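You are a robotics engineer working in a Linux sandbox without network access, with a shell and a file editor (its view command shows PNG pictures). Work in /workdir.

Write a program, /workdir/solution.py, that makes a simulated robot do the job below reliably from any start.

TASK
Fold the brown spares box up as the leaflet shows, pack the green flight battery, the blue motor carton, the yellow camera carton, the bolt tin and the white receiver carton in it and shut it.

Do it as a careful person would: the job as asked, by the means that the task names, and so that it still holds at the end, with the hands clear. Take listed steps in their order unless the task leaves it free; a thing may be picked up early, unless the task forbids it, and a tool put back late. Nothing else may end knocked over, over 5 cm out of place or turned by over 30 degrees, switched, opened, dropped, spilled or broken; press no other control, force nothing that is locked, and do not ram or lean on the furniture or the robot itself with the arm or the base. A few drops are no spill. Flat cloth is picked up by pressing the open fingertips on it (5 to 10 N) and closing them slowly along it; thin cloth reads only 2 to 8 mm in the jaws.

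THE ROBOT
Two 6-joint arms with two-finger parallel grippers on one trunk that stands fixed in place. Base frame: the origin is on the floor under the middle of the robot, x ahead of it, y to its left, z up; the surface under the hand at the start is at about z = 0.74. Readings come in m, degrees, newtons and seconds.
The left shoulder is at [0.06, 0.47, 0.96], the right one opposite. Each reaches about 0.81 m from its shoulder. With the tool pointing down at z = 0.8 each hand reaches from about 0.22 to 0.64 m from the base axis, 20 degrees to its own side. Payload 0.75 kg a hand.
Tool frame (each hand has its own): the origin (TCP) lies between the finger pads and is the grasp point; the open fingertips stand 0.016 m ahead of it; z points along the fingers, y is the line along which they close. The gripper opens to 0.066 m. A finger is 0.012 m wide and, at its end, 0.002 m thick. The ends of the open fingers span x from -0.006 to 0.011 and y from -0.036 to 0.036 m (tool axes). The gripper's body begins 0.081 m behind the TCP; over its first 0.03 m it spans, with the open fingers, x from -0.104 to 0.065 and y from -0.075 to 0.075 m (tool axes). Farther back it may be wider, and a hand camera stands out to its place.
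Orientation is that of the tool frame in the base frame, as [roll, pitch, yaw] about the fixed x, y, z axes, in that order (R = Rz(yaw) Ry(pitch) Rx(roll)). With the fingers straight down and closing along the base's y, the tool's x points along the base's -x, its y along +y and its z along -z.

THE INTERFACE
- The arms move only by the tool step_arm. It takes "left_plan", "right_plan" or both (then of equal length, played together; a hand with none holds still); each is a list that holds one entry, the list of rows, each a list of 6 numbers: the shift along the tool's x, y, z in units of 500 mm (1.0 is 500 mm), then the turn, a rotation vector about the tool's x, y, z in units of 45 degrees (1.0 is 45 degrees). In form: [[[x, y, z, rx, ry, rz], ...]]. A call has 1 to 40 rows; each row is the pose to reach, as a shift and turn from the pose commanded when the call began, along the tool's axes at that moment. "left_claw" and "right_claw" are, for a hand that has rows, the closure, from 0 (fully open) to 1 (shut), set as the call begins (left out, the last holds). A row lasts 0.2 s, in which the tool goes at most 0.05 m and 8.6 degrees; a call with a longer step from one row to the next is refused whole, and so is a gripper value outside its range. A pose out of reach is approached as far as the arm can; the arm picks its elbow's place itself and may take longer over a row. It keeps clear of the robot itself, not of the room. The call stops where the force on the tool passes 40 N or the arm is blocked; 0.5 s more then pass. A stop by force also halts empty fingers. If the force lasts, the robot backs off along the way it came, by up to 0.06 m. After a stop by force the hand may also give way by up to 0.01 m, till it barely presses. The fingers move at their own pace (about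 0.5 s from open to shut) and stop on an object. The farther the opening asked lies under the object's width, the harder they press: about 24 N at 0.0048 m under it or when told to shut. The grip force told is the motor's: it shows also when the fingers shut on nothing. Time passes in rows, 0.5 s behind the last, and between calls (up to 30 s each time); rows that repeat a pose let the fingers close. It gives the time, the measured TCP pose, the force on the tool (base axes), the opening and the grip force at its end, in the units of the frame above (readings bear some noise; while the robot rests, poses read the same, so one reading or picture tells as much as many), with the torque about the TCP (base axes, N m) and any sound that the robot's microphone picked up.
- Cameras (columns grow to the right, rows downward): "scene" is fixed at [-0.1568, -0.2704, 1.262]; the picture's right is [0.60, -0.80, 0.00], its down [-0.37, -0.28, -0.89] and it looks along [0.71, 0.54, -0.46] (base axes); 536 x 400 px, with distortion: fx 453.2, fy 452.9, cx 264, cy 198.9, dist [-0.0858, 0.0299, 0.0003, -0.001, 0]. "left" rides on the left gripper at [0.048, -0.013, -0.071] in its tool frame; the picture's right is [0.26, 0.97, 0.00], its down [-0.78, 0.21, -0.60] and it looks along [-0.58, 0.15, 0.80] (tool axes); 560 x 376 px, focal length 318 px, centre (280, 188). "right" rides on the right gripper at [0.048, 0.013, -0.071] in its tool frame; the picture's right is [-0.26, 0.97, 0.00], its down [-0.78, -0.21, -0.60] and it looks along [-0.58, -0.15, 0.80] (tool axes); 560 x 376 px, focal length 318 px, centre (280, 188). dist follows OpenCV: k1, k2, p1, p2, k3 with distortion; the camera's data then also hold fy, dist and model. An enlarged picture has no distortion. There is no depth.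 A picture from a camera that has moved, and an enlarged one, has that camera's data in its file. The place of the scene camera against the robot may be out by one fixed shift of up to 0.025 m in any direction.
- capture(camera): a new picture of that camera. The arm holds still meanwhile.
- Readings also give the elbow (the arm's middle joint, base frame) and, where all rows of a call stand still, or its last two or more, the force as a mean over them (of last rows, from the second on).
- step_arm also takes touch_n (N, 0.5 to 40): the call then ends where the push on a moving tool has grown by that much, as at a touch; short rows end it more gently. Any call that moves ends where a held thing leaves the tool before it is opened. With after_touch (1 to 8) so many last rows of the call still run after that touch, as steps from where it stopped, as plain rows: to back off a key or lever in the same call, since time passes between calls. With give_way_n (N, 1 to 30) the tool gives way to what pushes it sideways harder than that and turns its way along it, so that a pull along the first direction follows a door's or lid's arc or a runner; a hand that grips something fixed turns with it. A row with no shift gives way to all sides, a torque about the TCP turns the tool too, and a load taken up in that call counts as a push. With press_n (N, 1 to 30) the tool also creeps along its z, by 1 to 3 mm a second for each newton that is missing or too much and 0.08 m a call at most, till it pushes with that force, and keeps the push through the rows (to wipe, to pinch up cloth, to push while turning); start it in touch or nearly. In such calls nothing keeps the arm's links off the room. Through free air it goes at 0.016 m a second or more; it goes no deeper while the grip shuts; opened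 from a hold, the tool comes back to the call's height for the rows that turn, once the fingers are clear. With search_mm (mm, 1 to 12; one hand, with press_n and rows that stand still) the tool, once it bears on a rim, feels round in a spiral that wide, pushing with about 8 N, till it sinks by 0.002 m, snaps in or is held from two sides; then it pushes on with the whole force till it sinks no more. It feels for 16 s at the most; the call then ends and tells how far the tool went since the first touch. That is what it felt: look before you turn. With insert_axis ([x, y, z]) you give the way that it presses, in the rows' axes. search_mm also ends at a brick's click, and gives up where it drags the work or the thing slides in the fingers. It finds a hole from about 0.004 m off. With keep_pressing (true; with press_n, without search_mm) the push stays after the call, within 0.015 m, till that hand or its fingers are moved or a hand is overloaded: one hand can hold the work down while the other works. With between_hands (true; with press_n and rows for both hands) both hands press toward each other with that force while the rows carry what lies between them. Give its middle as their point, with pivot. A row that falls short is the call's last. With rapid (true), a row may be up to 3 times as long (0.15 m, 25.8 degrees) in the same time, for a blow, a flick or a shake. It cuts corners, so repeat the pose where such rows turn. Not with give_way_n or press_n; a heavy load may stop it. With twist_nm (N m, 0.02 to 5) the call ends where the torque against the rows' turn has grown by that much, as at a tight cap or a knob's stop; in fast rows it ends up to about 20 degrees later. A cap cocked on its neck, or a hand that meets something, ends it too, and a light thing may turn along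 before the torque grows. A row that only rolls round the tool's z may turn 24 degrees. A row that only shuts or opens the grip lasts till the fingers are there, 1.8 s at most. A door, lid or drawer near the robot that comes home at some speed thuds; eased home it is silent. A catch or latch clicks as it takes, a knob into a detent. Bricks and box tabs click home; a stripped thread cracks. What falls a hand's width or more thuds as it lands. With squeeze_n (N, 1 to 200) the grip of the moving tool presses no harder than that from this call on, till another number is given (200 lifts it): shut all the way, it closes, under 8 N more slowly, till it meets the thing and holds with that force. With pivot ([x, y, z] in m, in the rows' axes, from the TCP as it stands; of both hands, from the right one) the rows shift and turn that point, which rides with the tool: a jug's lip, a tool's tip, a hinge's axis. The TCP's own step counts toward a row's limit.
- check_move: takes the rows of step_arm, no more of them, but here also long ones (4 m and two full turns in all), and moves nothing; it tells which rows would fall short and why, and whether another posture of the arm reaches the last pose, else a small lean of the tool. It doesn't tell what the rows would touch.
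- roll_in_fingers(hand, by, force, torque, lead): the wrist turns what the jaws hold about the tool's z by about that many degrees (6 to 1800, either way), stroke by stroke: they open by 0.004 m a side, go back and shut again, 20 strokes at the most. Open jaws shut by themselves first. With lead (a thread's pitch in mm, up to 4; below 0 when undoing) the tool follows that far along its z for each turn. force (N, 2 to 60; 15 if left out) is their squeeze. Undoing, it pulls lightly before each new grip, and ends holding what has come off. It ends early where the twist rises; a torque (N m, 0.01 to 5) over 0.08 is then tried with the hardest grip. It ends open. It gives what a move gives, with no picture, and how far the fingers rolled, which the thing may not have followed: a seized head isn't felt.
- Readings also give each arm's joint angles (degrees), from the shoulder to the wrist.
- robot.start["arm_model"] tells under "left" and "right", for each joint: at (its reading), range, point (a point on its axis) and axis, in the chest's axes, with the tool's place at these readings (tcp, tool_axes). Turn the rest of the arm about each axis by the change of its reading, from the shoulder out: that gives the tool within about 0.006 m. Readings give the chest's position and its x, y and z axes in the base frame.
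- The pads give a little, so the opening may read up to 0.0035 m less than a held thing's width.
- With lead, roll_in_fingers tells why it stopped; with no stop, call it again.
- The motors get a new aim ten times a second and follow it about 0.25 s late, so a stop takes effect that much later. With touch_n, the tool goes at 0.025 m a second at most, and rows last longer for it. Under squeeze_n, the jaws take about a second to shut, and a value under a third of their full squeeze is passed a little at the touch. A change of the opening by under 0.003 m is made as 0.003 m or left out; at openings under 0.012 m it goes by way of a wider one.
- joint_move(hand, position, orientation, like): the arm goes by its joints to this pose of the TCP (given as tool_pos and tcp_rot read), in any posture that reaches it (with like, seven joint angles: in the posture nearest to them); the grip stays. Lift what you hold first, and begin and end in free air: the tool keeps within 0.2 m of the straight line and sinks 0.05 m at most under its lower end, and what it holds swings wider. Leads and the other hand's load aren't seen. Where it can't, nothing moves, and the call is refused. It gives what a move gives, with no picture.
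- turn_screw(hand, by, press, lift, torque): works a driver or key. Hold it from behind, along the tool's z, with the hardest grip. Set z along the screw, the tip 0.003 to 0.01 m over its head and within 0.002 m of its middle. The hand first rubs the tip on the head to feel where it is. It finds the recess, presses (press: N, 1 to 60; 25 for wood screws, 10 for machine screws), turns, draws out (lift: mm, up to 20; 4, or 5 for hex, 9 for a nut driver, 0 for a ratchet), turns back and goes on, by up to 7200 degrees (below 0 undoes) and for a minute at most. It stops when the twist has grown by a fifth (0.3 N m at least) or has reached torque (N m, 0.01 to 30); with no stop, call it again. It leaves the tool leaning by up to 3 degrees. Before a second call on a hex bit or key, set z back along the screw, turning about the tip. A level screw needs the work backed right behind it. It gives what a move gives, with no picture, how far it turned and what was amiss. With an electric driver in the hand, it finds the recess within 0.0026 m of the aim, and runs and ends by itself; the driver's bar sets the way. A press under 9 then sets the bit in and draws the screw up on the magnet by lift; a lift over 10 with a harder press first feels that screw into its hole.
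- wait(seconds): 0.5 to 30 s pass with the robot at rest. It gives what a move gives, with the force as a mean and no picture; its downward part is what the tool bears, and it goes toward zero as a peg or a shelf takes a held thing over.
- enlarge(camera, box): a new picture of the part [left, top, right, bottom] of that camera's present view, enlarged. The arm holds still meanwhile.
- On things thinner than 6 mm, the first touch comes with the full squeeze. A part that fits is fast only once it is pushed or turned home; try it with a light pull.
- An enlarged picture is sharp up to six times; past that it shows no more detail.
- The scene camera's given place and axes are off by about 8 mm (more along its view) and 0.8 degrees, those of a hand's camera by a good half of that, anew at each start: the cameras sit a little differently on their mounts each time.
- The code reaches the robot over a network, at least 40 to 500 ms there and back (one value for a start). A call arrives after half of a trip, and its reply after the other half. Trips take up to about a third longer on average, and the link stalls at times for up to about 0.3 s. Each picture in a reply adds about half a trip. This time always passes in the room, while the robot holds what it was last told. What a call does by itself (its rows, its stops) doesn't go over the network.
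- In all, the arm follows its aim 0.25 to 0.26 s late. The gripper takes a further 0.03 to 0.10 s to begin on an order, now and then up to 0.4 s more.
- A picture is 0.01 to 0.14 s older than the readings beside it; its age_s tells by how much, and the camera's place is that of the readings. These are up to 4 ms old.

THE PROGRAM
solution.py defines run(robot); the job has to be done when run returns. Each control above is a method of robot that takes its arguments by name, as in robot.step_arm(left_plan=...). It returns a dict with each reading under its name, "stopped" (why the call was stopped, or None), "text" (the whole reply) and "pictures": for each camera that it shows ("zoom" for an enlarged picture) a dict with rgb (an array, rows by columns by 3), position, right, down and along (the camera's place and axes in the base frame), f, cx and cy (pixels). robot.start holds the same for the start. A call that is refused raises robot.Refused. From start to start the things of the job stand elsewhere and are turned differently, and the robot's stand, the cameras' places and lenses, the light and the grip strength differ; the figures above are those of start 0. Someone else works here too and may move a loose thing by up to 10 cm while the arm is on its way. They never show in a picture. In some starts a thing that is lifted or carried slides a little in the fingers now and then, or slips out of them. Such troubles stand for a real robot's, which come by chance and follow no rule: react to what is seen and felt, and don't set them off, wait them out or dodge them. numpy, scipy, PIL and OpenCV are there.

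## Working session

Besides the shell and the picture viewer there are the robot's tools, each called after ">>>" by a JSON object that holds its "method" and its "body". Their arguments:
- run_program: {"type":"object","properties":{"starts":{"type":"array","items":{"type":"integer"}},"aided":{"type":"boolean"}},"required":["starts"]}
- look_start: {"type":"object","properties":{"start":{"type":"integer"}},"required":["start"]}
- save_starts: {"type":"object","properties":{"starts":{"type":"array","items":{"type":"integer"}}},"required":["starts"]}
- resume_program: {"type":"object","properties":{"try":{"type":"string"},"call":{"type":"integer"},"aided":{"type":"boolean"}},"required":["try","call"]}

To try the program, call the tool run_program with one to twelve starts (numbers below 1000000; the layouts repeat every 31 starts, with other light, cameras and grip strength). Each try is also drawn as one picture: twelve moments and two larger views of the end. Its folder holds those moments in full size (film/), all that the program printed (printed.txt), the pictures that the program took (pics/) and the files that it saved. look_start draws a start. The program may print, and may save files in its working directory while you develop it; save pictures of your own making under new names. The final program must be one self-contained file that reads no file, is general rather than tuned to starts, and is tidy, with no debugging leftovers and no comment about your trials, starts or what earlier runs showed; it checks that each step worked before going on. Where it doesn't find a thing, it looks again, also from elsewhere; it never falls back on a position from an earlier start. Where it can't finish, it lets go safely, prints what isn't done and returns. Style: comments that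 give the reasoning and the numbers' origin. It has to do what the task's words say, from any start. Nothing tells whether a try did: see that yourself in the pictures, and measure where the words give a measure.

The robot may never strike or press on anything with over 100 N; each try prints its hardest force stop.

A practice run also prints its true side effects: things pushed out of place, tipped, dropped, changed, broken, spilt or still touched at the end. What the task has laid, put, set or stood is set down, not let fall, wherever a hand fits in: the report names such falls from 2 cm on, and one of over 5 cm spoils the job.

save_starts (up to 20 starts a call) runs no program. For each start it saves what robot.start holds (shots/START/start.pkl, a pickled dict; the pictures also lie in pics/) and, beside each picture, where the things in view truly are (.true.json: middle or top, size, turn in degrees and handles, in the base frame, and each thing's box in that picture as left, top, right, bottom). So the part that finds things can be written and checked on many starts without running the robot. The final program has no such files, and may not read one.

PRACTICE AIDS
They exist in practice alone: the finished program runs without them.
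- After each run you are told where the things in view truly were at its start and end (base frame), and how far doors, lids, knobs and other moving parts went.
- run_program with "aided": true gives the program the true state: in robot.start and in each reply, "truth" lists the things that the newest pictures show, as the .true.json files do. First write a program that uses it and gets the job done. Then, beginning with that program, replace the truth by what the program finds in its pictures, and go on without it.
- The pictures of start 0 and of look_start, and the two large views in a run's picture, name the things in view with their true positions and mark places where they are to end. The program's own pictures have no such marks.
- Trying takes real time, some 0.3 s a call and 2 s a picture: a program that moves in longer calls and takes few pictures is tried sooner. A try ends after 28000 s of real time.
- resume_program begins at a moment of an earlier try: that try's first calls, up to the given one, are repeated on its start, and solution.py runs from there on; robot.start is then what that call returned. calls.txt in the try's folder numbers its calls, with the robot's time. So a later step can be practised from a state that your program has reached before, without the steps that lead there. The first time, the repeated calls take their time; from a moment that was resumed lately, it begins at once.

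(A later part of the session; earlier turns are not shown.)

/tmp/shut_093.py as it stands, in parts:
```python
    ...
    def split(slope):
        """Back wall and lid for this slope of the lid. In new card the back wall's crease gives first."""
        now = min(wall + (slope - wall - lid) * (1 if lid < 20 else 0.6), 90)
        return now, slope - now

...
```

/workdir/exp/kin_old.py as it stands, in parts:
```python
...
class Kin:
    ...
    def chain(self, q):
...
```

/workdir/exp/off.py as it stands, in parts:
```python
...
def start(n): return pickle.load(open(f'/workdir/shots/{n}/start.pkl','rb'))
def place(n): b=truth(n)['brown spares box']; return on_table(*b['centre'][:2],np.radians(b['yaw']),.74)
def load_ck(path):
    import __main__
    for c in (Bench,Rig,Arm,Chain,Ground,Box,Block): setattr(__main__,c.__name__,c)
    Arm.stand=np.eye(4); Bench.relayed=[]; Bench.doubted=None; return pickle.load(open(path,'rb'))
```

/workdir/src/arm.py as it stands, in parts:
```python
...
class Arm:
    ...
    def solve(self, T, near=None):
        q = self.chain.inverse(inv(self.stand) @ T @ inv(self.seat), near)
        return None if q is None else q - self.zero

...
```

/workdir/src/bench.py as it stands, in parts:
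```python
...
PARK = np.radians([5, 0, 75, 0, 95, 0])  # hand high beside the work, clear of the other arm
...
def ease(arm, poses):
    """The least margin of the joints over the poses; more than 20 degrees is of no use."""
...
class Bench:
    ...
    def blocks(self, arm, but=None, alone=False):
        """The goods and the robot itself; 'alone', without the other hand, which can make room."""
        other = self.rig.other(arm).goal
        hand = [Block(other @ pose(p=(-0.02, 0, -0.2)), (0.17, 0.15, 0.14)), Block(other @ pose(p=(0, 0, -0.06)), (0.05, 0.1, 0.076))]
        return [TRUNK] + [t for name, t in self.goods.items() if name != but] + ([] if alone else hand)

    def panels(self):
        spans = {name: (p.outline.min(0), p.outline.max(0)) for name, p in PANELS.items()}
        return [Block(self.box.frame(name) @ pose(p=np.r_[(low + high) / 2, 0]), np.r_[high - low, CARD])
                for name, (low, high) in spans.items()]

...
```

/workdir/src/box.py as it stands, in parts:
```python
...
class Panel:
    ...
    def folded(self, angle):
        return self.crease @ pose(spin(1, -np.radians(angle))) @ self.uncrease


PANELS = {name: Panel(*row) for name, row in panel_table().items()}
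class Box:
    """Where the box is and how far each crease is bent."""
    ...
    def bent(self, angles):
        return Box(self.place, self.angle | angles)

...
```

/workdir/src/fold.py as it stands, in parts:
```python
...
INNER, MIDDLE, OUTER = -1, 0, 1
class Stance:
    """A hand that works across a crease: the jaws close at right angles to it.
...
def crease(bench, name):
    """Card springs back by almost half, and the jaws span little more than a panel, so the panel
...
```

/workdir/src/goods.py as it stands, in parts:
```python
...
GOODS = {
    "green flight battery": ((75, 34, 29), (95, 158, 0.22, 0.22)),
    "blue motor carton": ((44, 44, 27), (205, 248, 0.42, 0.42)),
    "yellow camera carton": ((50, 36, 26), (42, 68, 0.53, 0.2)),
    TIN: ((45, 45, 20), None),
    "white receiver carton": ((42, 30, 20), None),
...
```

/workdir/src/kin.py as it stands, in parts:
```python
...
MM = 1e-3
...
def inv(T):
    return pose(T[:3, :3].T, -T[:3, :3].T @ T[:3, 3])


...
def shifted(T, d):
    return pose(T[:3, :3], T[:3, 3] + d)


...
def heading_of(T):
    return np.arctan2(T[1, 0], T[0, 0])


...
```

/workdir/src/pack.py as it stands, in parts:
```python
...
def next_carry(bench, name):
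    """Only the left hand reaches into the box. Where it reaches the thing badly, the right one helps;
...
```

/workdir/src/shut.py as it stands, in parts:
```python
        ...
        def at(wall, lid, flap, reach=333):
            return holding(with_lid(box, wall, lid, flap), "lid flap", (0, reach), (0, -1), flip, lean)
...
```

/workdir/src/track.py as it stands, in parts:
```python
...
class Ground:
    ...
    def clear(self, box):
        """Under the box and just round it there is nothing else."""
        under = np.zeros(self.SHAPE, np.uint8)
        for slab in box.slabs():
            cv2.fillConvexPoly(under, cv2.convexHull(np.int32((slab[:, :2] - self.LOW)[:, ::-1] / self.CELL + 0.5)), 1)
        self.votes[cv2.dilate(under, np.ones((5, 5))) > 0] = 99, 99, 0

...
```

```bash
cd /workdir/exp && cat > o25.py <<'E'
from off import *
import pack as P, copy, os, re
from pack import *
def sim(path,listed,raised):
    b=load_ck(path)['bench']; b.box=Box(b.box.place,b.box.angle); b.relayed=[]; b.vacated=[]
    for a in b.rig.arms: a.aim=PARK
    b.box=b.box.bent({'back wall':25,'lid':3} if raised else {'back wall':0,'lid':0})
    order=list(GOODS) if listed else sorted(GOODS,key=lambda n:b.goods[n].place[0,3]); out=[]; worst=0
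    bc=P.best_carry; seen=[]
    def spy(*a): r=bc(*a); seen.append(r); return r
    P.best_carry=spy
    try:
      for name in order:
        s=name.split()[0][:2]+':'
        for leg in range(4):
            seen.clear()
            try: arm,st,en,w=P.next_carry(b,name)
            except Trouble: s+='X'; worst=-99; break
            sc=[r[0] for r in seen if r[2] is st][0]; worst=min(worst,sc); s+=f"{arm.side[0]}{sc:.0f}"
            t=b.goods[name]
            if t.place[2,3]>b.ground.height and b.ground.at(b.ground.board,t.place[:3,3]): b.vacated.append(t.place[:3,3])
            t.place=en@inv(st)@t.place
            if arm is b.rig.left: break
            s+=f"({t.place[0,3]*100:.0f},{t.place[1,3]*100:.0f})"; b.relayed.append(name)
        out.append(s)
    finally: P.best_carry=bc
    return b,worst,' '.join(out)
if __name__=='__main__':
    L={}
    for f in sorted(glob.glob('/workdir/runs/09[0239]*/ck_5.pkl')): L[int(re.search(r'start(\d+)',f)[1])%31]=f
    part=int(sys.argv[1])
    for i,(n,f) in enumerate(sorted(L.items())):
        if i%2!=part: continue
        for listed,raised in eval(sys.argv[2]):
            b,w,s=sim(f,listed,raised); print(n,f"y{b.box.place[1,3]:.2f}",'L' if listed else 'n','R' if raised else 'f',round(w),s,flush=True)
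E
(timeout 550 python3 o25.py 0 "[(0,0),(1,1)]" > o25a.txt 2>&1 &) ; timeout 550 python3 o25.py 1 "[(0,0),(1,1)]" > o25b.txt 2>&1; sleep 5; sort -n -s -k1,1 o25a.txt o25b.txt; cd ..; grep -n "GOODS = " -A6 src/goods.py
```

```text
0 y0.44 n f -15 bl:r-3(36,0)l-1 ye:r-5(36,-0)l-4 gr:r-3(36,-0)l-1 bo:r-5(36,0)l-2 wh:r-15(36,0)l-1
0 y0.44 L R -15 gr:r-3(36,-0)l-1 bl:r-3(36,0)l-1 ye:r-5(36,-0)l-4 bo:r-5(36,0)l-2 wh:r-15(36,0)l-1
1 y0.42 n f -13 bl:r-3(36,-0)l-1 ye:r-13(36,-0)l-7 gr:r-2(36,-0)l-1 bo:r-4(36,0)l-3 wh:r-6(36,-0)l-4
1 y0.42 L R -11 gr:r-2(36,-0)l-1 bl:r-3(36,-0)l-1 ye:r-11(36,-0)l-7 bo:r-4(36,0)l-3 wh:r-6(36,-0)l-4
2 y0.42 n f -5 bl:r-3(36,-0)l-1 ye:r-5(36,-0)l-4 gr:r-2(36,-0)l-1 bo:r-3(36,0)l-2 wh:r-4(36,0)l-1
2 y0.42 L R -5 gr:r-2(36,-0)l-1 bl:r-3(36,-0)l-1 ye:r-5(36,-0)l-4 bo:r-3(36,0)l-2 wh:r-4(36,0)l-1
3 y0.39 n f -5 bl:r-3(36,-0)l-1 ye:r-5(36,-0)l-4 gr:r-2(36,-0)l-1 bo:r-4(36,-0)l-2 wh:r-5(36,0)l-1
3 y0.39 L R -5 gr:r-2(36,-0)l-1 bl:r-3(36,-0)l-1 ye:r-5(36,-0)l-4 bo:r-4(36,-0)l-2 wh:r-5(36,0)l-1
4 y0.44 n f -15 bl:l-2 ye:r-9(36,2)l-7 gr:r-3(36,5)l-1 bo:r-6(36,2)l-3 wh:r-15(36,3)l-4
4 y0.44 L R -15 gr:r-3(36,5)l-1 bl:l-2 ye:r-9(36,2)l-7 bo:r-6(36,2)l-3 wh:r-15(36,3)l-4
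5 y0.42 n f -10 bl:r-3(36,-0)l-1 ye:r-6(36,-0)l-5 gr:r-2(36,-0)l-1 bo:r-4(36,-0)l-2 wh:r-10(36,-0)l-2
5 y0.42 L R -10 gr:r-2(36,-0)l-1 bl:r-3(36,-0)l-1 ye:r-6(36,-0)l-5 bo:r-4(36,-0)l-2 wh:r-10(36,-0)l-2
6 y0.42 n f -13 bl:l-6 ye:r-7(36,-0)l-6 gr:r-3(36,2)l-1 bo:r-4(36,-0)l-2 wh:r-13(36,-0)l-3
6 y0.42 L R -13 gr:r-3(36,2)l-1 bl:l-6 ye:r-7(36,-0)l-6 bo:r-4(36,-0)l-2 wh:r-13(36,-0)l-3
7 y0.39 n f -9 bl:r-3(36,-0)l-1 ye:r-9(36,-0)l-8 gr:r-2(36,-0)l-1 bo:r-6(36,0)l-4 wh:r-7(36,-0)l-5
7 y0.39 L R -9 gr:r-2(36,-0)l-1 bl:r-3(36,-0)l-1 ye:r-9(36,-0)l-8 bo:r-6(36,0)l-4 wh:r-7(36,-0)l-5
8 y0.44 n f -8 bl:r-3(36,-0)l-1 ye:r-8(36,-0)l-7 gr:r-2(36,-0)l-1 bo:r-4(36,0)l-3 wh:r-7(36,-0)l-4
8 y0.44 L R -8 gr:r-2(36,-0)l-1 bl:r-3(36,-0)l-1 ye:r-8(36,-0)l-7 bo:r-4(36,0)l-3 wh:r-7(36,-0)l-4
9 y0.42 n f -12 bl:l-5 ye:r-10(36,-0)l-9 gr:r-3(39,-0)l-1 bo:r-7(36,-0)l-5 wh:r-12(36,-0)l-6
9 y0.42 L R -12 gr:r-3(39,-0)l-1 bl:l-5 ye:r-10(36,-0)l-9 bo:r-7(36,-0)l-5 wh:r-12(36,-0)l-6
10 y0.42 n f -7 bl:r-3(36,-0)l-1 ye:r-7(36,0)l-6 gr:r-2(36,-0)l-1 bo:r-4(36,0)l-2 wh:r-7(36,0)l-3
10 y0.42 L R -7 gr:r-2(36,-0)l-1 bl:r-3(36,-0)l-1 ye:r-7(36,0)l-6 bo:r-4(36,0)l-2 wh:r-7(36,0)l-3
11 y0.44 n f -7 bl:r-3(36,0)l-1 ye:r-7(36,0)l-6 gr:r-2(36,-0)l-1 bo:r-3(36,0)l-2 wh:r-7(36,-0)l-3
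11 y0.44 L R -7 gr:r-2(36,-0)l-1 bl:r-3(36,0)l-1 ye:r-7(36,0)l-6 bo:r-3(36,0)l-2 wh:r-7(36,-0)l-3
13 y0.43 n f -5 wh:r-2(36,0)l-1 bo:r-3(36,-0)l-2 gr:r-2(36,-0)l-1 ye:r-5(36,-0)l-4 bl:r-4(36,0)l-1
13 y0.43 L R -5 gr:r-2(36,-0)l-1 bl:r-4(36,0)l-1 ye:r-5(36,-0)l-4 bo:r-3(36,-0)l-2 wh:r-2(36,0)l-1
14 y0.43 n f -8 bl:l-2 ye:r-8(39,-0)l-7 gr:r-3(36,2)l-1 bo:r-5(39,0)l-3 wh:r-8(36,0)l-4
14 y0.43 L R -8 gr:r-3(36,2)l-1 bl:l-2 ye:r-8(39,-0)l-7 bo:r-5(39,0)l-3 wh:r-8(36,0)l-4
15 y0.44 n f -6 bl:r-3(36,0)l-1 ye:r-5(36,-0)l-4 gr:r-2(36,-0)l-1 bo:r-4(36,-0)l-2 wh:r-6(36,0)l-1
15 y0.44 L R -6 gr:r-2(36,-0)l-1 bl:r-3(36,0)l-1 ye:r-5(36,-0)l-4 bo:r-4(36,-0)l-2 wh:r-6(36,0)l-1
16 y0.40 n f -4 bl:r-3(36,0)l-1 ye:r-4(36,-0)l-3 gr:r-2(36,-0)l-1 bo:r-3(36,0)l-2 wh:r-4(36,-0)l-1
16 y0.40 L R -4 gr:r-2(36,-0)l-1 bl:r-3(36,0)l-1 ye:r-4(36,-0)l-3 bo:r-3(36,0)l-2 wh:r-4(36,-0)l-1
17 y0.40 n f -4 bl:r-3(36,-0)l-1 ye:r-4(36,-0)l-3 gr:r-2(36,0)l-1 bo:r-3(36,0)l-2 wh:r-3(36,-0)l-1
17 y0.40 L R -4 gr:r-2(36,0)l-1 bl:r-3(36,-0)l-1 ye:r-4(36,-0)l-3 bo:r-3(36,0)l-2 wh:r-3(36,-0)l-1
18 y0.42 n f -7 bl:r-3(36,0)l-1 ye:r-7(36,0)l-6 gr:r-2(36,-0)l-1 bo:r-4(36,0)l-2 wh:r-7(36,0)l-3
18 y0.42 L R -7 gr:r-2(36,-0)l-1 bl:r-3(36,0)l-1 ye:r-7(36,0)l-6 bo:r-4(36,0)l-2 wh:r-7(36,0)l-3
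19 y0.39 n f -6 bl:r-3(36,-0)l-1 ye:r-6(36,0)l-5 gr:r-2(36,-0)l-1 bo:r-3(36,0)l-2 wh:r-5(36,-0)l-2
19 y0.39 L R -6 gr:r-2(36,-0)l-1 bl:r-3(36,-0)l-1 ye:r-6(36,0)l-5 bo:r-3(36,0)l-2 wh:r-5(36,-0)l-2
20 y0.44 n f -7 bl:r-3(36,0)l-1 ye:r-4(36,-0)l-3 gr:r-2(36,-0)l-1 bo:r-3(36,0)l-2 wh:r-7(36,-0)l-1
20 y0.44 L R -7 gr:r-2(36,-0)l-1 bl:r-3(36,0)l-1 ye:r-4(36,-0)l-3 bo:r-3(36,0)l-2 wh:r-7(36,-0)l-1
21 y0.42 n f -7 bl:r-3(36,0)l-1 ye:r-7(36,-0)l-5 gr:r-2(36,-0)l-1 bo:r-3(36,0)l-2 wh:r-5(36,-0)l-3
21 y0.42 L R -7 gr:r-2(36,-0)l-1 bl:r-3(36,0)l-1 ye:r-7(36,-0)l-5 bo:r-3(36,0)l-2 wh:r-5(36,-0)l-3
22 y0.34 n f -20 bl:r-4(36,-5)l-2 ye:r-6(36,-3)l-5 gr:r-3(36,-5)l-2 bo:r-9(36,-5)l-7 wh:r-5(36,-3)r-5(36,-3)l-20
22 y0.34 L R -18 gr:r-6(36,-3)l-5 bl:r-7(36,-3)l-6 ye:r-8(36,-3)l-7 bo:r-6(36,-3)l-5 wh:r-7(36,-3)r-7(36,-3)l-18
23 y0.38 n f -4 bl:r-3(36,-0)l-1 ye:r-3(36,0)l-2 gr:r-2(36,-0)l-1 bo:r-3(36,0)l-2 wh:r-4(36,0)l-1
23 y0.38 L R -4 gr:r-2(36,-0)l-1 bl:r-3(36,-0)l-1 ye:r-3(36,0)l-2 bo:r-3(36,0)l-2 wh:r-4(36,0)l-1
24 y0.36 n f -5 wh:r-2(36,-0)l-1 bo:r-5(36,-3)l-4 gr:r-3(36,-3)l-2 ye:r-5(36,-3)l-4 bl:r-4(36,-2)l-2
24 y0.36 L R -3 gr:r-2(36,-0)l-1 bl:r-3(36,0)l-1 ye:r-3(36,-0)l-2 bo:r-3(36,-0)l-2 wh:r-2(36,-0)l-1
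25 y0.42 n f -7 bl:r-3(36,0)l-1 ye:r-7(36,0)l-6 gr:r-2(36,-0)l-1 bo:r-3(36,0)l-2 wh:r-6(36,-0)l-3
25 y0.42 L R -7 gr:r-2(36,-0)l-1 bl:r-3(36,0)l-1 ye:r-7(36,0)l-6 bo:r-3(36,0)l-2 wh:r-6(36,-0)l-3
26 y0.35 n f -7 bl:r-4(36,-3)l-2 ye:r-7(36,-3)l-6 gr:r-3(36,-5)l-2 bo:r-6(36,-3)l-4 wh:r-5(36,-3)l-4
26 y0.35 L R -9 gr:r-7(36,-2)l-5 bl:r-4(36,-3)l-2 ye:r-9(36,-3)l-8 bo:r-7(36,-3)l-5 wh:r-7(36,-3)l-6
27 y0.42 n f -9 bl:l-4 ye:r-7(36,-0)l-6 gr:r-3(39,-0)l-1 bo:r-3(36,0)l-2 wh:r-9(36,-0)l-3
27 y0.42 L R -9 gr:r-3(39,-0)l-1 bl:l-4 ye:r-7(36,-0)l-6 bo:r-3(36,0)l-2 wh:r-9(36,-0)l-3
28 y0.43 n f -4 wh:r-2(36,-0)l-1 bo:r-3(36,-0)l-2 gr:r-2(36,-0)l-1 ye:r-4(36,-0)l-3 bl:r-4(36,-0)l-1
28 y0.43 L R -4 gr:r-2(36,-0)l-1 bl:r-4(36,-0)l-1 ye:r-4(36,-0)l-3 bo:r-3(36,-0)l-2 wh:r-2(36,-0)l-1
29 y0.42 n f -13 bl:l-5 ye:r-6(36,2)l-4 gr:l-7 bo:r-5(36,2)l-2 wh:r-13(36,-0)l-1
29 y0.42 L R -13 gr:l-7 bl:l-5 ye:r-6(36,2)l-4 bo:r-5(36,2)l-2 wh:r-13(36,-0)l-1
30 y0.44 n f -6 bl:r-3(36,-0)l-1 ye:r-6(36,0)l-5 gr:r-2(36,-0)l-1 bo:r-3(36,0)l-2 wh:r-4(36,-0)l-2
30 y0.44 L R -6 gr:r-2(36,-0)l-1 bl:r-3(36,-0)l-1 ye:r-6(36,0)l-5 bo:r-3(36,0)l-2 wh:r-4(36,-0)l-2
22:GOODS = {
23-    "green flight battery": ((75, 34, 29), (95, 158, 0.22, 0.22)),
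24-    "blue motor carton": ((44, 44, 27), (205, 248, 0.42, 0.42)),
25-    "yellow camera carton": ((50, 36, 26), (42, 68, 0.53, 0.2)),
26-    TIN: ((45, 45, 20), None),
27-    "white receiver carton": ((42, 30, 20), None),
28-}
```

```bash
cd /workdir && grep -n -A28 "^def raise_back" runs/057_start6/solution.py | head -60; grep -l "def raise_back" runs/*/solution.py | tail -3; grep -l "def lift_lid" runs/*/solution.py | head -1; f=$(grep -l "def raise_back" runs/*/solution.py | tail -1); grep -A32 "^def raise_back" $f; grep -n "LIMIT\|RANGE\|range" src/kin.py | head
```

```text
983:def raise_back(rig, arm, box):
984-    """Tip the box over its back hinge while the table holds the lid."""
985-    pivot, axis = box.crease("back wall")[:3, 3], box.place[:3, 0]
986-
987-    def poses(flip, lean):
988-        st = Stance(arm, box.crease("front wall"), flip, lean)
989-        held = st.at(0, -3.2, 16, 0, 30)
990-        return [st.at(0, -3.2, 75, 0, 30)] + [shifted(hinge(pivot, axis, -a) @ held, Z * 3 * MM * min(a, 1)) for a in range(0, 91, 10)]
991-
992-    score, *way = max((ease(arm, poses(f, a)) - abs(a) / 5, f, a) for f in (1, -1) for a in range(-40, 41, 10))
993-    above, *turn = poses(*way)
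994-    rig.swing(arm, arm.solve(above), width=30 * MM)
995-    rig.move(arm, turn[0], step=0.015, rest=0)
996-    rig.grip(arm, 0, rows=4, squeeze_n=200)
997-    note(rig, arm, f"held {score:.0f} {way}")
998-    for part in (turn[1:4], turn[4:7], turn[7:]):
999-        rig.move(arm, *part, step=0.02)
1000-        note(rig, arm, "up")
1001-    snap(rig, 'up', box.place[:3, 3] + [0, -.1, .05], 130)
1002-    rig.move(arm, *turn[-2::-1], step=0.02)
1003-    note(rig, arm, "down")
1004-    rig.grip(arm, 30 * MM, rows=1, squeeze_n=200)
1005-    rig.move(arm, above, step=0.02, rest=0)
1006-
1007-
1008-import pickle, sys, time
1009-np.set_printoptions(precision=1,suppress=True,linewidth=200)
1010-LOG=open('log.txt','w')
1011-def say(*a): print(*a,file=LOG,flush=True)
runs/065_start6/solution.py
runs/066_start6/solution.py
runs/067_start6/solution.py
runs/082_start24/solution.py
def raise_back(rig, arm, box):
    """Tip the box over its back hinge while the table holds the lid."""
    pivot, axis = box.crease("back wall")[:3, 3], box.place[:3, 0]

    def poses(flip, lean):
        st = Stance(arm, box.crease("front wall"), flip, lean)
        held = st.at(0, -3.2, 16, 0, 30)
        return [st.at(0, -3.2, 75, 0, 30)] + [shifted(hinge(pivot, axis, -a) @ held, Z * 3 * MM * min(a, 1)) for a in range(0, 91, 10)]

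    score, *way = max((ease(arm, poses(f, a)) - abs(a) / 5, f, a) for f in (1, -1) for a in range(-40, 41, 10))
    above, *turn = poses(*way)
    rig.swing(arm, arm.solve(above), width=30 * MM)
    rig.move(arm, turn[0], step=0.015, rest=0)
    rig.grip(arm, 0, rows=4, squeeze_n=200)
    note(rig, arm, f"held {score:.0f} {way}")
    for part in (turn[1:4], turn[4:7], turn[7:]):
        rig.move(arm, *part, step=0.02)
        note(rig, arm, "up")
    snap(rig, 'up', box.place[:3, 3] + [0, -.1, .05], 130)
    rig.move(arm, *turn[-2::-1], step=0.02)
    note(rig, arm, "down")
    rig.grip(arm, 30 * MM, rows=1, squeeze_n=200)
    rig.move(arm, above, step=0.02, rest=0)


# ---------------------------------------------------------------- packing

def hand_points(width):
    """Points on the hand's skin (tool axes), about 7 mm apart on the fingers."""
    points = []
    for d in range(0, 85, 7):
        inner, outer = width / MM / 2 + 0.095 * d, width / MM / 2 + min(1.3 + 0.43 * d, 30)
        xs = np.linspace(max(-1.4 - 0.35 * d, -28), 8.6 + 0.2 * d, 2 + d // 14)
94:        self.limits = np.radians(np.delete(model["range"], 2, 0))
```

```bash
cd /workdir && cat src/arm.py; W=170 ./dt 099 58 "carry_by_wall|take_panel<carry" | tail -12; grep -n -A8 "CK sb" runs/099_start58/log.txt | cut -c1-150
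```

```text
from kin import *
from lens import *
# ---------------------------------------------------------------- the arms

class Trouble(Exception):
    """A step did not work."""


class Stopped(Trouble):
    """The robot ended a move by itself."""


class Slipped(Stopped):
    """What the fingers held has left them."""


# The fingers as the scene camera shows them (tool axes, m): each ends in an edge 10 mm wide and
# 1.3 mm thick, 16 mm ahead of the TCP. From there back the inner face falls away by 0.095, the
# outer face by 0.43, and the two narrow sides by 0.2 (+x) and 0.35 (-x).
TIP = np.array([3.6, 0, 16]) * MM
OPEN = 66 * MM


def finger(k, width=OPEN):
    """The middle of the inner edge of the fingertip on the side k (+1 or -1) of the tool's y."""
    return TIP + [0, k * width / 2, 0]


@lru_cache
def hand_points(width):
    """Points on the hand's skin (tool axes), about 7 mm apart on the fingers, which come first."""
    points = []
    for k in (-1, 1):
        for d in range(0, 85, 7):
            inner, outer = width / MM / 2 + 0.095 * d, width / MM / 2 + min(1.3 + 0.43 * d, 30)
            xs = np.linspace(max(-1.4 - 0.35 * d, -28), 8.6 + 0.2 * d, 2 + d // 14)
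            points += [(x, k * y, 16 - d) for x in xs for y in (inner, outer)]
    # the jaws' rail, the camera, its bracket on the other side, and the wrist
    for xs, half, z in (((-22, 22), 77, -74), ((48, 65), 35, -62), ((-104, -80, -55), 25, -94), ((-35, 35), 35, -170)):
        points += [(x, y, z - dz) for x in xs for y in np.linspace(-half, half, 7) for dz in (0, 30)]
    return np.array(points) * MM


def claw_for(width):
    return float(np.clip(1 - width / OPEN, 0, 1))


def tool(point, at, along, across):
    """Tool pose with its own 'point' at 'at', the fingers along 'along', y near 'across'."""
    z = unit(along)
    y = unit(across - z * np.dot(across, z))
    R = np.c_[np.cross(y, z), y, z]
    return pose(R, at - R @ point)


class Arm:
    """One arm, driven by where its fingers truly are.

    A joint comes to rest short of its command by its friction and its sag, both measured from
    commands and readings in free air, so every row is sent that much farther. The errors
    of its build are found anew at each start (see calibrate)."""

    FRICTION = np.radians([0.13, 1.0, 0.36, 0.08, 0.16, 0.15])
    SAG = np.radians([0, 2.88, 1.45, 2.4, 2.0, 0])  # per metre of level lever
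    STIFFNESS = np.array([170, 195, 300, 75, 135, 10.0])  # N m per radian
    press, press_at = 0.0, TIP  # newtons with which this point of the tool bears down
    drag = np.zeros(3)  # how hard it pulls along the table meanwhile, as a share of that
    pinning = False  # it holds the blank down while the other hand works
    lost = False  # after a stop the commanded pose is known to some millimetres only

    def __init__(self, side, start):
        self.side = side
        self.chain = Chain(side, start)
        self.read(start)
        self.told_mount = inv(self.reading) @ camera_pose(start["pictures"][side])
        self.correct(np.zeros(20))
        self.command = self.reading
        self.aim = self.q         # joint angles last aimed at
        self.slack = np.zeros(6)  # where each joint stands in its friction band, -1 to 1
        self.drift = np.zeros(3)  # what the command has to lie beside the model's

    def correct(self, errors):
        """Take these errors into account: of the joints' zeros (6), of the camera's seat (6), of the
        fingers' seat (3), and of the arm's seat on the trunk (5: its turn is the first joint's zero)."""
        self.zero = errors[:6]
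        self.mount = pose(p=errors[6:9]) @ self.told_mount @ nudge(np.r_[0, 0, 0, errors[9:12]])
        self.seat = pose(p=errors[12:15])
        self.stand = pose(p=self.chain.shoulder) @ nudge(np.r_[errors[15:], 0]) @ pose(p=-self.chain.shoulder)

    def read(self, reply):
        R = Rot.from_euler("xyz", reply[self.side + "_tcp_rot"], degrees=True).as_matrix()
        self.reading = pose(R, reply[self.side + "_tool_pos"])
        coarse = np.radians(np.delete(reply[self.side + "_joint angles"], 2))
        fine = self.chain.inverse(self.reading, coarse)
        self.q = fine if fine is not None and np.abs(fine - coarse).max() < 0.03 else coarse
        self.width = reply[self.side + "_gripper_width"]
        self.force = np.array(reply[self.side + "_ft_force"])

    def true(self, q):
        return self.stand @ self.chain.forward(q + self.zero) @ self.seat

    @property
    def now(self):
        return self.true(self.q)

    @property
    def goal(self):
        return self.true(self.aim)

    def solve(self, T, near=None):
        q = self.chain.inverse(inv(self.stand) @ T @ inv(self.seat), near)
        return None if q is None else q - self.zero

    def margin(self, q):
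        """How many degrees q keeps from the joints' ends, a straight elbow (11.3) and the
        wrist's singular posture; below 0 it should not be used."""
        if q is None:
            return -180.0
        low, high = self.chain.limits.T
        return np.degrees(min((q - low).min() - 0.07, (high - q).min() - 0.07, q[2] - 0.40, q[4] - 0.14))

    def sag(self, q):
        T, axes, points = self.chain.links(q)
        loads = np.array([points[3]] * 3 + [T[:3, 3]] * 3)
        return self.SAG * (np.cross(loads - points, Z) * axes).sum(1)

    def lean(self, q):
        """How far each joint is to be sent beyond q for the hand to bear down."""
        T, axes, points = self.chain.links(q)
        force = self.press * (self.drag - Z)
        return np.cross(axes, apply(T, self.press_at) - points) @ force / self.STIFFNESS

    def lead(self, q, slack):
        """How far each joint is to be sent ahead for its friction. The shoulder's grows with the
        arm's weight on it; where the hand bears down, the table carries much of that."""
        wrist = self.chain.links(q)[2][3] - self.chain.shoulder
        lead = self.FRICTION * slack
        lead[1] *= (0.33 + 1.8 * np.hypot(*wrist[:2])) * (1 - min(self.press / 17, 1) * (0.7 if slack[1] < 0 else 0.2))
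        return lead

    def rows(self, path, loaded):
        """Commands for a path of joint angles. Under load the reading lags on purpose, so the
        path goes on from the last aim; in free air it goes on from the reading."""
        last, slack, out = self.aim if loaded else self.q, self.slack, []
        for q in path:
            slack = np.clip(slack + (q - last) / np.radians(0.1), -1, 1)
            sent = q + self.sag(q) + self.lean(q) + self.lead(q, slack)
            T = self.chain.forward(np.clip(sent, *(self.chain.limits.T + [[0.015], [-0.015]])))
            out.append((shifted(T, self.drift), q, slack))
            last = q
        return out


class Rig:
    """The robot with both its arms."""

    ROW, TURN = 0.048, 8.3  # the most that a row may go, m and degrees

    def __init__(self, robot):
        self.robot = robot
        self.left, self.right = self.arms = [Arm(s, robot.start) for s in ("left", "right")]
        self.text = ""

    def other(self, arm):
        return self.left if arm is self.right else self.right

    def call(self, name, **args):
        try:
            reply = getattr(self.robot, name)(**args)
        except self.robot.Refused as refusal:
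            raise Trouble(f"the robot refused a move: {refusal}") from None
        if "left_tool_pos" in reply:
            for arm in self.arms:
                arm.read(reply)
            self.text += reply["text"]
        return reply

    def jump(self, arm, q):
        """Go by the joints, in free air. It also makes the commanded pose known exactly."""
        T = arm.chain.forward(q + arm.sag(q))
        self.call("joint_move", hand=arm.side, position=T[:3, 3].tolist(),
                  orientation=Rot.from_matrix(T[:3, :3]).as_euler("xyz", degrees=True).tolist(),
                  like=np.insert(np.degrees(q), 2, 0).tolist())
        arm.command, arm.aim, arm.drift, arm.lost = T, q, np.zeros(3), False
        arm.slack = np.clip((q - arm.q) / arm.FRICTION, -1, 1)

    def play(self, paths, width=None, loaded=False, rest=1, **options):
        """Send {arm: joint angles for each row}."""
        n = max(len(p) for p in paths.values()) + rest
        plans = {a: a.rows(list(p) + [p[-1]] * (n - len(p)), loaded) for a, p in paths.items()}
        steps = {a: [] for a in plans}
        for i in range(n):  # split the rows that the friction's lead has made too long
            before = {a: plans[a][i - 1][0] if i else a.command for a in plans}
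            parts = max(int(max(np.divide(gap(before[a], plans[a][i][0]), (self.ROW, self.TURN)))) + 1
                        for a in plans)
            for a in plans:
                T, q, slack = plans[a][i]
                steps[a] += [(blend(before[a], T, (k + 1) / parts), q, slack) for k in range(parts)]
        for a, w in (width or {}).items():
            options[a.side + "_claw"] = claw_for(w)
        for first in range(0, len(next(iter(steps.values()))), 40):
            args = dict(options)
            for a in steps:
                moves = [inv(a.command) @ s[0] for s in steps[a][first:first + 40]]
                args[a.side + "_plan"] = [[np.r_[D[:3, 3] / 0.5, np.degrees(rotvec(D[:3, :3])) / 45].tolist()
                                           for D in moves]]
            reply = self.call("step_arm", **args)
            stopped = reply["stopped"] or ("out of reach" in reply["text"] and "a pose was out of reach")
            if stopped:  # both hands' commands are now their measured poses
                for a in self.arms:
                    a.command, a.aim = a.chain.forward(a.q + a.sag(a.q)), a.q
                    a.slack, a.lost = np.zeros(6), True
                for a in self.arms:
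                    if a.pinning and a not in paths:
                        self.play({a: [a.aim]}, loaded=True, rest=0)
                    else:
                        a.press, a.pinning = 0.0, False
                raise (Slipped if "left the tool" in stopped else Stopped)(stopped)
            for a in steps:
                a.command, a.aim, a.slack = steps[a][first:first + 40][-1]

    def trace(self, arm, poses, step=0.01, about=TIP):
        """Joint angles along straight lines through the poses, 'step' m (or 300 degrees
        for each metre of it) a row."""
        T, q, path = arm.goal, arm.aim, []
        for goal in poses:
            d = np.linalg.norm(apply(goal, about) - apply(T, about))
            n = int(max(d / step, gap(T, goal)[1] / min(7.0, 500 * step))) + 1
            for k in range(n):
                q = arm.solve(blend(T, goal, (k + 1) / n, about), q)
                if q is None:
                    raise Trouble(f"the {arm.side} hand does not reach {goal[:3, 3].round(3)}")
                path.append(q)
            T = goal
        return path

    def move(self, arm, *poses, step=0.01, about=TIP, width=None, **options):
        return self.play({arm: self.trace(arm, poses, step, about)},
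                         None if width is None else {arm: width}, **options)

    def swing(self, arm, *stations, width=None):
        """A free move through these joint angles, straight in the joints, 33 mm a row at the most."""
        fine = np.vstack([np.linspace(a, b, 9)[:-1] for a, b in zip((arm.aim,) + stations, stations)] + [stations[-1]])
        poses = [arm.true(q) for q in fine]
        rows = np.cumsum([0] + [max(np.divide(gap(a, b), (0.033, 7.2))) + 1e-6 for a, b in zip(poses, poses[1:])])
        marks = np.linspace(0, rows[-1], int(rows[-1]) + 2)[1:]
        self.play({arm: np.array([np.interp(marks, rows, joint) for joint in fine.T]).T}, None if width is None else {arm: width})
        if gap(arm.now, arm.goal)[0] > 0.012:
            self.jump(arm, arm.aim)
        if gap(arm.now, arm.goal)[0] > 0.025:
            arm.aim, arm.lost = arm.q, True
            raise Trouble(f"the {arm.side} hand did not get where it was sent")

    def settle(self, arm, within=1 * MM, about=TIP, tries=4):
        """In free air, bring the reading to the aim; returns what is left."""
        for i in range(tries + 1):
            off = apply(arm.goal, about) - apply(arm.now, about)
            if np.linalg.norm(off) < within or i == tries:
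                return off
            arm.drift = np.clip(arm.drift + 0.6 * off, -0.02, 0.02)
            self.play({arm: [arm.aim]})

    def grip(self, arm, width, rows=3, **options):
        return self.play({arm: [arm.aim] * rows}, {arm: width}, loaded=True, rest=0, **options)

    def look(self, arm=None):
        """A picture of a hand's camera, with the joint angles at which it was taken, or of the
        scene camera. "open" is 0 where the hand's own fingers may be."""
        name = arm.side if arm else "scene"
        shot = dict(self.call("capture", camera=name)["pictures"][name])
        shot["pose"], shot["open"] = camera_pose(shot), np.ones(shot["rgb"].shape[:2], np.uint8)
        if arm:
            q = arm.chain.inverse(shot["pose"] @ inv(arm.told_mount), arm.q)
            shot["q"] = arm.q if q is None else q
            shot["pose"] = arm.true(shot["q"]) @ arm.mount
            points = hand_points(OPEN)
            fingers = [apply(arm.true(shot["q"]), points[(k * points[:, 1] > 0) & (points[:, 2] > -0.06)]) for k in (-1, 1)]
            shot["open"] -= cv2.dilate(painted(shot, fingers), np.ones((13, 13)))
        return shot


def camera_pose(shot):
    U, _, V = np.linalg.svd(np.c_[shot["right"], shot["down"], shot["along"]])
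    return pose(U @ V, shot["position"])
 127 287s l carry_by_wall [98.6 0.1 18.] [96.8 0.1 18.] w=1.8 g=28 F=[7. -5. 4.] | RBE=-10 RFE=-10 RS=90 @418,343,2,179
 128 290s l grip<carry_by_wall [112.6 -0.1 17.9] [82.7 0.1 17.9] w=29.9 g=0 F=[-3. 1. -0.] | RBE=-10 RFE=-10 RS=85 @418,343,1,179
 129 292s l carry_by_wall [114.1 1.5 77.5] [84.2 1.9 77.5] w=29.9 g=0 F=[1. -1. -8.] | RBE=-10 RFE=-10 RS=85 @418,343,1,179
 371 853s l carry_by_wall [2.5 -91.6 17.] [2.5 -83.3 17.] w=8.3 g=27 F=[8. 3. 1.] | FW=90 IW=100 LBE=90 LFE=90 LS=89 RBE=90 RFE=90 RS=89 WT=81 @417,422,2,178
 372 855s l grip<carry_by_wall [2.6 -103.9 17.1] [2.6 -73.7 17.] w=30.2 g=0 F=[-2. -1. 0.] | FW=90 IW=98 LBE=90 LFE=90 LS=89 RBE=90 RFE=90 RS=89 WT=81 @417,421,2,178
 373 857s l carry_by_wall [2. -104.2 77.2] [1.8 -74. 77.2] w=30.2 g=0 F=[1. 0. -7.] | FW=90 IW=98 LBE=90 LFE=90 LS=89 RBE=90 RFE=90 RS=89 WT=81 @417,421,2,178
 587 1278s l carry_by_wall [2.6 -92. 18.5] [2.6 -83.7 18.4] w=8.3 g=28 F=[8. 2. 6.] | FW=90 IW=98 LBE=89 LFE=90 LS=89 RBE=89 RFE=90 RS=89 WT=83 @418,423,2,177
 588 1280s l grip<carry_by_wall [3.4 -103.8 18.] [3.3 -73.6 17.9] w=30.2 g=0 F=[-1. -0. 1.] | FW=90 IW=96 LBE=89 LFE=90 LS=89 RBE=89 RFE=90 RS=89 WT=83 @419,423,1,177
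 589 1281s l carry_by_wall [3. -103.4 77.] [2.7 -73.2 77.] w=30.2 g=0 F=[1. -0. -7.] | FW=90 IW=96 LBE=89 LFE=90 LS=89 RBE=89 RFE=90 RS=89 WT=83 @419,423,1,177
69:CK sb 583 1263s
70-  593 1289s fit 0.99 e 1,0,0.4 @423,422,177 BW 6/7
71-BW=7 LBE=89 LLW=92 LS=89 RBE=89 RLW=90 RS=89 WT=83
72-CK 5 593 1289s
73-  595 1294s spot blue 0.95 e [-0.2 -1.5  0. ] -1 @[339. -79. 759.]
74-   hover 0.87 [0. 4.]
75-  609 1326s carried motor True in box [-48.  29.  16.] yaw 1
76-  613 1336s fit 0.98 e -0,1,0.3 @425,421,177
77-  615 1339s spot blue 0.97 e [ 0.8 -0.2  3. ] 2 @[466. 392. 756.]
```

```bash
cd /workdir/exp && cat > o26.py <<'E'
from off import *
import re
from pack import *
L={}
for f in sorted(glob.glob('/workdir/runs/09[0239]*/ck_5.pkl')): L[int(re.search(r'start(\d+)',f)[1])%31]=f
for n,f in sorted(L.items()):
    b=load_ck(f)['bench']; b.box=Box(b.box.place,b.box.angle).bent({'back wall':0,'lid':0}); b.rig.right.aim=PARK; arm=b.rig.left
    out=[]
    frame=inv(b.box.place)@b.box.crease('front wall')
    for top in (50,80,90):
        way=[shifted(b.box.place@PANELS['back wall'].folded(-a),Z*min(a/4,3)*MM) for a in np.linspace(0,top,8)]
        r=[]
        for flip in (1,-1):
            for lean in range(-40,41,10):
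                G=Stance(arm,frame,flip,lean).at(MIDDLE,-3.2,16,0,30); ps=[shifted(way[0]@G,Z*.06)]+[B@G for B in way]
                e=ease(arm,ps); r.append((round(e-abs(lean)/4),round(e),flip,lean,ps))
        r=max(r,key=lambda x:x[0]); ps=r[4]
        room=min(b.room(ps,b.blocks(arm),.03).min(),b.room(ps,b.panels(),.03,.075).min())
        out.append(f"{top}: {r[:4]} room {room*1000:.0f}")
    q=None
    for T in ps: q=arm.solve(T,q)
    print(n,f"{b.box.place[0,3]:.2f} {b.box.place[1,3]:.2f} {np.degrees(heading_of(b.box.place))%360:.0f}",*out,np.degrees(q).round() if q is not None else None)
print(np.degrees(arm.chain.limits).round().tolist())
E
python3 o26.py
```

```text
0 0.42 0.44 177 50: (20, 20, 1, 0) room 38 80: (15, 17, 1, -10) room 30 90: (5, 8, 1, -10) room 30 [ 47.  44.  90. -61. 114.  51.]
1 0.41 0.42 178 50: (20, 20, 1, 0) room 25 80: (10, 12, 1, -10) room 25 90: (1, 3, 1, -10) room 25 [ 49.  46.  86. -63. 119.  47.]
2 0.43 0.42 176 50: (20, 20, 1, 0) room 30 80: (13, 16, 1, -10) room 30 90: (4, 7, 1, -10) room 30 [ 50.  47.  84. -67. 115.  48.]
3 0.42 0.39 174 50: (20, 20, 1, 0) room 20 80: (12, 14, 1, -10) room 21 90: (3, 5, 1, -10) room 21 [ 54.  48.  81. -66. 117.  46.]
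4 0.42 0.44 177 50: (20, 20, 1, 0) room 38 80: (12, 14, 1, -10) room 30 90: (3, 5, 1, -10) room 30 [ 47.  44.  90. -62. 117.  49.]
5 0.42 0.42 177 50: (20, 20, 1, 0) room 30 80: (13, 15, 1, -10) room 30 90: (5, 8, 1, -10) room 30 [ 49.  46.  86. -61. 114.  49.]
6 0.42 0.42 178 50: (20, 20, 1, 0) room 38 80: (13, 16, 1, -10) room 30 90: (4, 7, 1, -10) room 30 [ 49.  47.  83. -60. 115.  48.]
7 0.41 0.39 174 50: (20, 20, 1, 0) room 16 80: (12, 14, 1, -10) room 15 90: (3, 5, 1, -10) room 15 [ 55.  47.  83. -62. 117.  47.]
8 0.42 0.44 178 50: (20, 20, 1, 0) room 16 80: (14, 17, 1, -10) room 19 90: (5, 7, 1, -10) room 19 [ 47.  45.  87. -62. 115.  50.]
9 0.42 0.42 177 50: (20, 20, 1, 0) room 38 80: (11, 13, 1, -10) room 30 90: (2, 4, 1, -10) room 30 [ 49.  46.  85. -64. 118.  42.]
10 0.42 0.42 178 50: (20, 20, 1, 0) room 35 80: (13, 15, 1, -10) room 30 90: (4, 7, 1, -10) room 30 [ 50.  47.  84. -63. 115.  46.]
11 0.42 0.44 177 50: (20, 20, 1, 0) room 38 80: (13, 15, 1, -10) room 30 90: (4, 6, 1, -10) room 30 [ 49.  44.  90. -65. 116.  47.]
13 0.42 0.43 177 50: (20, 20, 1, 0) room 25 80: (13, 16, 1, -10) room 25 90: (6, 8, 1, -10) room 25 [ 50.  45.  87. -68. 114.  48.]
14 0.42 0.43 176 50: (20, 20, 1, 0) room 38 80: (13, 15, 1, -10) room 30 90: (4, 6, 1, -10) room 30 [ 49.  44.  91. -64. 116.  50.]
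15 0.42 0.44 176 50: (20, 20, 1, 0) room 21 80: (14, 17, 1, -10) room 21 90: (7, 9, 1, -10) room 21 [ 49.  44.  91. -66. 113.  51.]
16 0.42 0.40 173 50: (20, 20, 1, 0) room 20 80: (13, 15, 1, -10) room 20 90: (4, 6, 1, -10) room 20 [ 54.  47.  85. -66. 116.  48.]
17 0.42 0.40 173 50: (20, 20, 1, 0) room 16 80: (12, 15, 1, -10) room 16 90: (3, 6, 1, -10) room 16 [ 53.  46.  84. -65. 116.  46.]
18 0.42 0.42 176 50: (20, 20, 1, 0) room 35 80: (14, 16, 1, -10) room 30 90: (4, 7, 1, -10) room 30 [ 52.  46.  86. -66. 115.  51.]
19 0.41 0.39 173 50: (20, 20, 1, 0) room 23 80: (9, 12, 1, -10) room 25 90: (0, 3, 1, -10) room 25 [ 53.  47.  82. -61. 119.  46.]
20 0.42 0.44 177 50: (20, 20, 1, 0) room 38 80: (14, 17, 1, -10) room 30 90: (5, 7, 1, -10) room 30 [ 48.  44.  90. -63. 115.  47.]
21 0.42 0.42 177 50: (20, 20, 1, 0) room 35 80: (12, 14, 1, -10) room 30 90: (6, 8, 1, -10) room 30 [ 50.  47.  85. -65. 114.  49.]
22 0.41 0.34 173 50: (20, 20, 1, 0) room 15 80: (7, 9, 1, -10) room 12 90: (-3, 0, 1, -10) room 12 [ 58.  53.  70. -67. 122.  43.]
23 0.41 0.38 172 50: (20, 20, 1, 0) room 25 80: (10, 13, 1, -10) room 25 90: (1, 4, 1, -10) room 25 [ 55.  48.  82. -66. 118.  48.]
24 0.42 0.36 173 50: (20, 20, 1, 0) room 9 80: (9, 12, 1, -10) room 6 90: (0, 2, 1, -10) room 6 [ 54.  51.  75. -59. 120.  40.]
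25 0.43 0.42 177 50: (20, 20, 1, 0) room 35 80: (14, 16, 1, -10) room 30 90: (5, 7, 1, -10) room 30 [ 48.  46.  84. -61. 115.  46.]
26 0.41 0.35 173 50: (20, 20, 1, 0) room 15 80: (4, 7, 1, -10) room 12 90: (-2, 3, 1, -20) room 11 [ 60.  48.  81. -70. 117.  49.]
27 0.42 0.42 177 50: (20, 20, 1, 0) room 38 80: (12, 14, 1, -10) room 30 90: (3, 5, 1, -10) room 30 [ 49.  47.  85. -65. 117.  47.]
28 0.41 0.43 174 50: (20, 20, 1, 0) room 16 80: (15, 17, 1, -10) room 16 90: (5, 8, 1, -10) room 16 [ 51.  42.  94. -65. 114.  50.]
29 0.43 0.42 177 50: (20, 20, 1, 0) room 38 80: (14, 16, 1, -10) room 30 90: (5, 7, 1, -10) room 30 [ 49.  47.  84. -64. 115.  48.]
30 0.42 0.44 178 50: (20, 20, 1, 0) room 20 80: (14, 17, 1, -10) room 20 90: (5, 8, 1, -10) room 20 [ 48.  45.  88. -63. 114.  51.]
[[-175.0, 175.0], [-104.0, 70.0], [2.0, 178.0], [-175.0, 175.0], [-105.0, 126.0], [-175.0, 175.0]]
```

```bash
cd /workdir && for f in runs/0{88,90,92,93,99}_*/log.txt; do grep -H -A3 "PRINT pack.*\(left the\|has left\)" $f | cut -c1-170; done; for f in runs/0{88,90,92,93,99}_*/log.txt; do if grep -q "PRINT pack.*left the" $f; then d=${f%log.txt}detail.txt; echo $d; grep -B4 "PRINT pack.*left the" $d | cut -c1-140; fi; done
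```

```text
runs/092_start10/log.txt:  PRINT pack the blue motor carton: stopped in row 7 (left hand): the held thing left the tool; the commanded pose is 
runs/092_start10/log.txt-  WITHDRAW left Slipped('stopped in row 7 (left hand): the held thing left the tool; the commanded pose is now the measured one')
runs/092_start10/log.txt-  683 1202s spot blue 0.62 e [ 0.7 -1.   3. ] 18 @[458. 125. 765.]
runs/092_start10/log.txt-  683 1202s spot blue 0.94 e [ 1.7 -0.   3. ] -9 @[458. 125. 765.]
--
runs/092_start10/log.txt:  PRINT pack the blue motor carton: stopped in row 4 (left hand): the held thing left the tool; the commanded pose is 
runs/092_start10/log.txt-  WITHDRAW left Slipped('stopped in row 4 (left hand): the held thing left the tool; the commanded pose is now the measured one')
runs/092_start10/log.txt-  697 1225s spot blue 0.62 e [ 1.6 -1.1  3. ] 15 @[461. 120. 765.]
runs/092_start10/log.txt-  697 1225s spot blue 0.95 e [ 1.6 -0.1  3. ] 42 @[461. 120. 765.]
runs/092_start2/log.txt:  PRINT pack the blue motor carton: stopped in row 5 (left hand): the held thing left the tool; the commanded pose is 
runs/092_start2/log.txt-  WITHDRAW left Slipped('stopped in row 5 (left hand): the held thing left the tool; the commanded pose is now the measured one')
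runs/092_start2/log.txt-  664 1235s spot blue 0.93 e [ 1.2 -1.2  0. ] 1 @[375.  35. 753.]
runs/092_start2/log.txt-   hover 0.75 [2. 0.]
runs/092_start4/log.txt:  PRINT pack the green flight battery: stopped in row 4 (left hand): the held thing left the tool; the commanded pose 
runs/092_start4/log.txt-  WITHDRAW left Slipped('stopped in row 4 (left hand): the held thing left the tool; the commanded pose is now the measured one')
runs/092_start4/log.txt-  727 1286s spot green 0.90 e [0.7 0.4 0. ] -2 @[357.  58. 754.]
runs/092_start4/log.txt-   hover 0.82 [-2. -6.]
runs/092_start10/detail.txt
    675 1190s l move<pick_up tips [ 63.4 420.5   9.8] [  3.7 417.6   9.8] w=59.8 g=0 F=[-1.  3.  4.] | LBE=90 LLW=86 LF=67 RBE=88 RLW=87 @42
    676 1192s l grip<pick_up tips [ 55.7 419.4   7.7] [ 12.5 417.3   7.7] w=43.2 g=16 F=[ 2. -1.  4.] | LBE=90 LLW=86 LF=67 RBE=88 RLW=87 @4
    677 1193s l move<pick_up tips [ 53.8 422.3  79.3] [ 10.7 420.2  79.3] w=43.2 g=16 F=[-0.  0. -6.] | LBE=90 LLW=86 LF=67 RBE=88 RLW=87 @4
   STOP 678 stopped in row 7 (left hand): the held thing left the tool; the commanded pose is now the 
  PRINT pack the blue motor carton: stopped in row 7 (left hand): the held thing left the tool; the commanded pose is 
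--
    690 1214s l move<pick_up tips [-45.4 266.9  33. ] [-58.2 307.8  32.9] w=42.8 g=0 F=[-1.  3.  4.] | LBE=90 LLW=86 LS=89 LF=60 RBE=88 RLW=
    691 1216s l grip<pick_up tips [-46.8 273.6  31.6] [-54.7 298.6  31.5] w=26.2 g=16 F=[ 4. -2.  5.] | LBE=90 LLW=86 LS=89 LF=60 RBE=88 RLW
   STOP 692 stopped in row 4 (left hand): the held thing left the tool; the commanded pose is now the 
    692 1218s l move<pick_up tips [-53.4 289.4 102.9] [-53.4 289.4 102.9] w=0.0 g=0 F=[-8.  6.  2.] | LBE=90 LLW=86 LS=89 LF=60 RBE=88 RLW=8
  PRINT pack the blue motor carton: stopped in row 4 (left hand): the held thing left the tool; the commanded pose is 
runs/092_start2/detail.txt
    656 1222s l move<pick_up tips [ 33.3 452.8  10.5] [ 34.6 393.2  10.5] w=59.6 g=0 F=[-1.  2.  2.] | LBE=94 LLW=88 LF=63 RBE=89 RLW=87 @42
    657 1224s l grip<pick_up tips [ 33.9 444.5   9.2] [ 34.6 401.2   9.2] w=43.3 g=16 F=[-2.  3.  6.] | LBE=94 LLW=88 LF=63 RBE=89 RLW=87 @4
    658 1226s l move<pick_up tips [ 33.1 445.4  81.1] [ 34.  402.1  81.1] w=43.3 g=16 F=[ 0. -1. -6.] | LBE=94 LLW=88 LF=63 RBE=89 RLW=87 @4
   STOP 659 stopped in row 5 (left hand): the held thing left the tool; the commanded pose is now the 
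  PRINT pack the blue motor carton: stopped in row 5 (left hand): the held thing left the tool; the commanded pose is 
runs/092_start4/detail.txt
    720 1275s l move<pick_up tips [ 61.1 387.8  11.5] [ 11.1 388.3  11.6] w=50.0 g=0 F=[-1.  1.  5.] | LBE=88 LLW=88 LF=65 RBE=87 RLW=87 @40
    721 1277s l grip<pick_up tips [ 53.  387.9  11.2] [ 19.5 388.2  11.2] w=33.5 g=16 F=[ 1. -1.  7.] | LBE=88 LLW=88 LF=65 RBE=87 RLW=87 @4
   STOP 722 stopped in row 4 (left hand): the held thing left the tool; the commanded pose is now the 
    722 1279s l move<pick_up tips [ 42.3 389.4  80.7] [ 28.8 389.5  80.8] w=13.5 g=0 F=[-3.  3. -0.] | LBE=88 LLW=88 LF=65 RBE=87 RLW=87 @40
  PRINT pack the green flight battery: stopped in row 4 (left hand): the held thing left the tool; the commanded pose 
```

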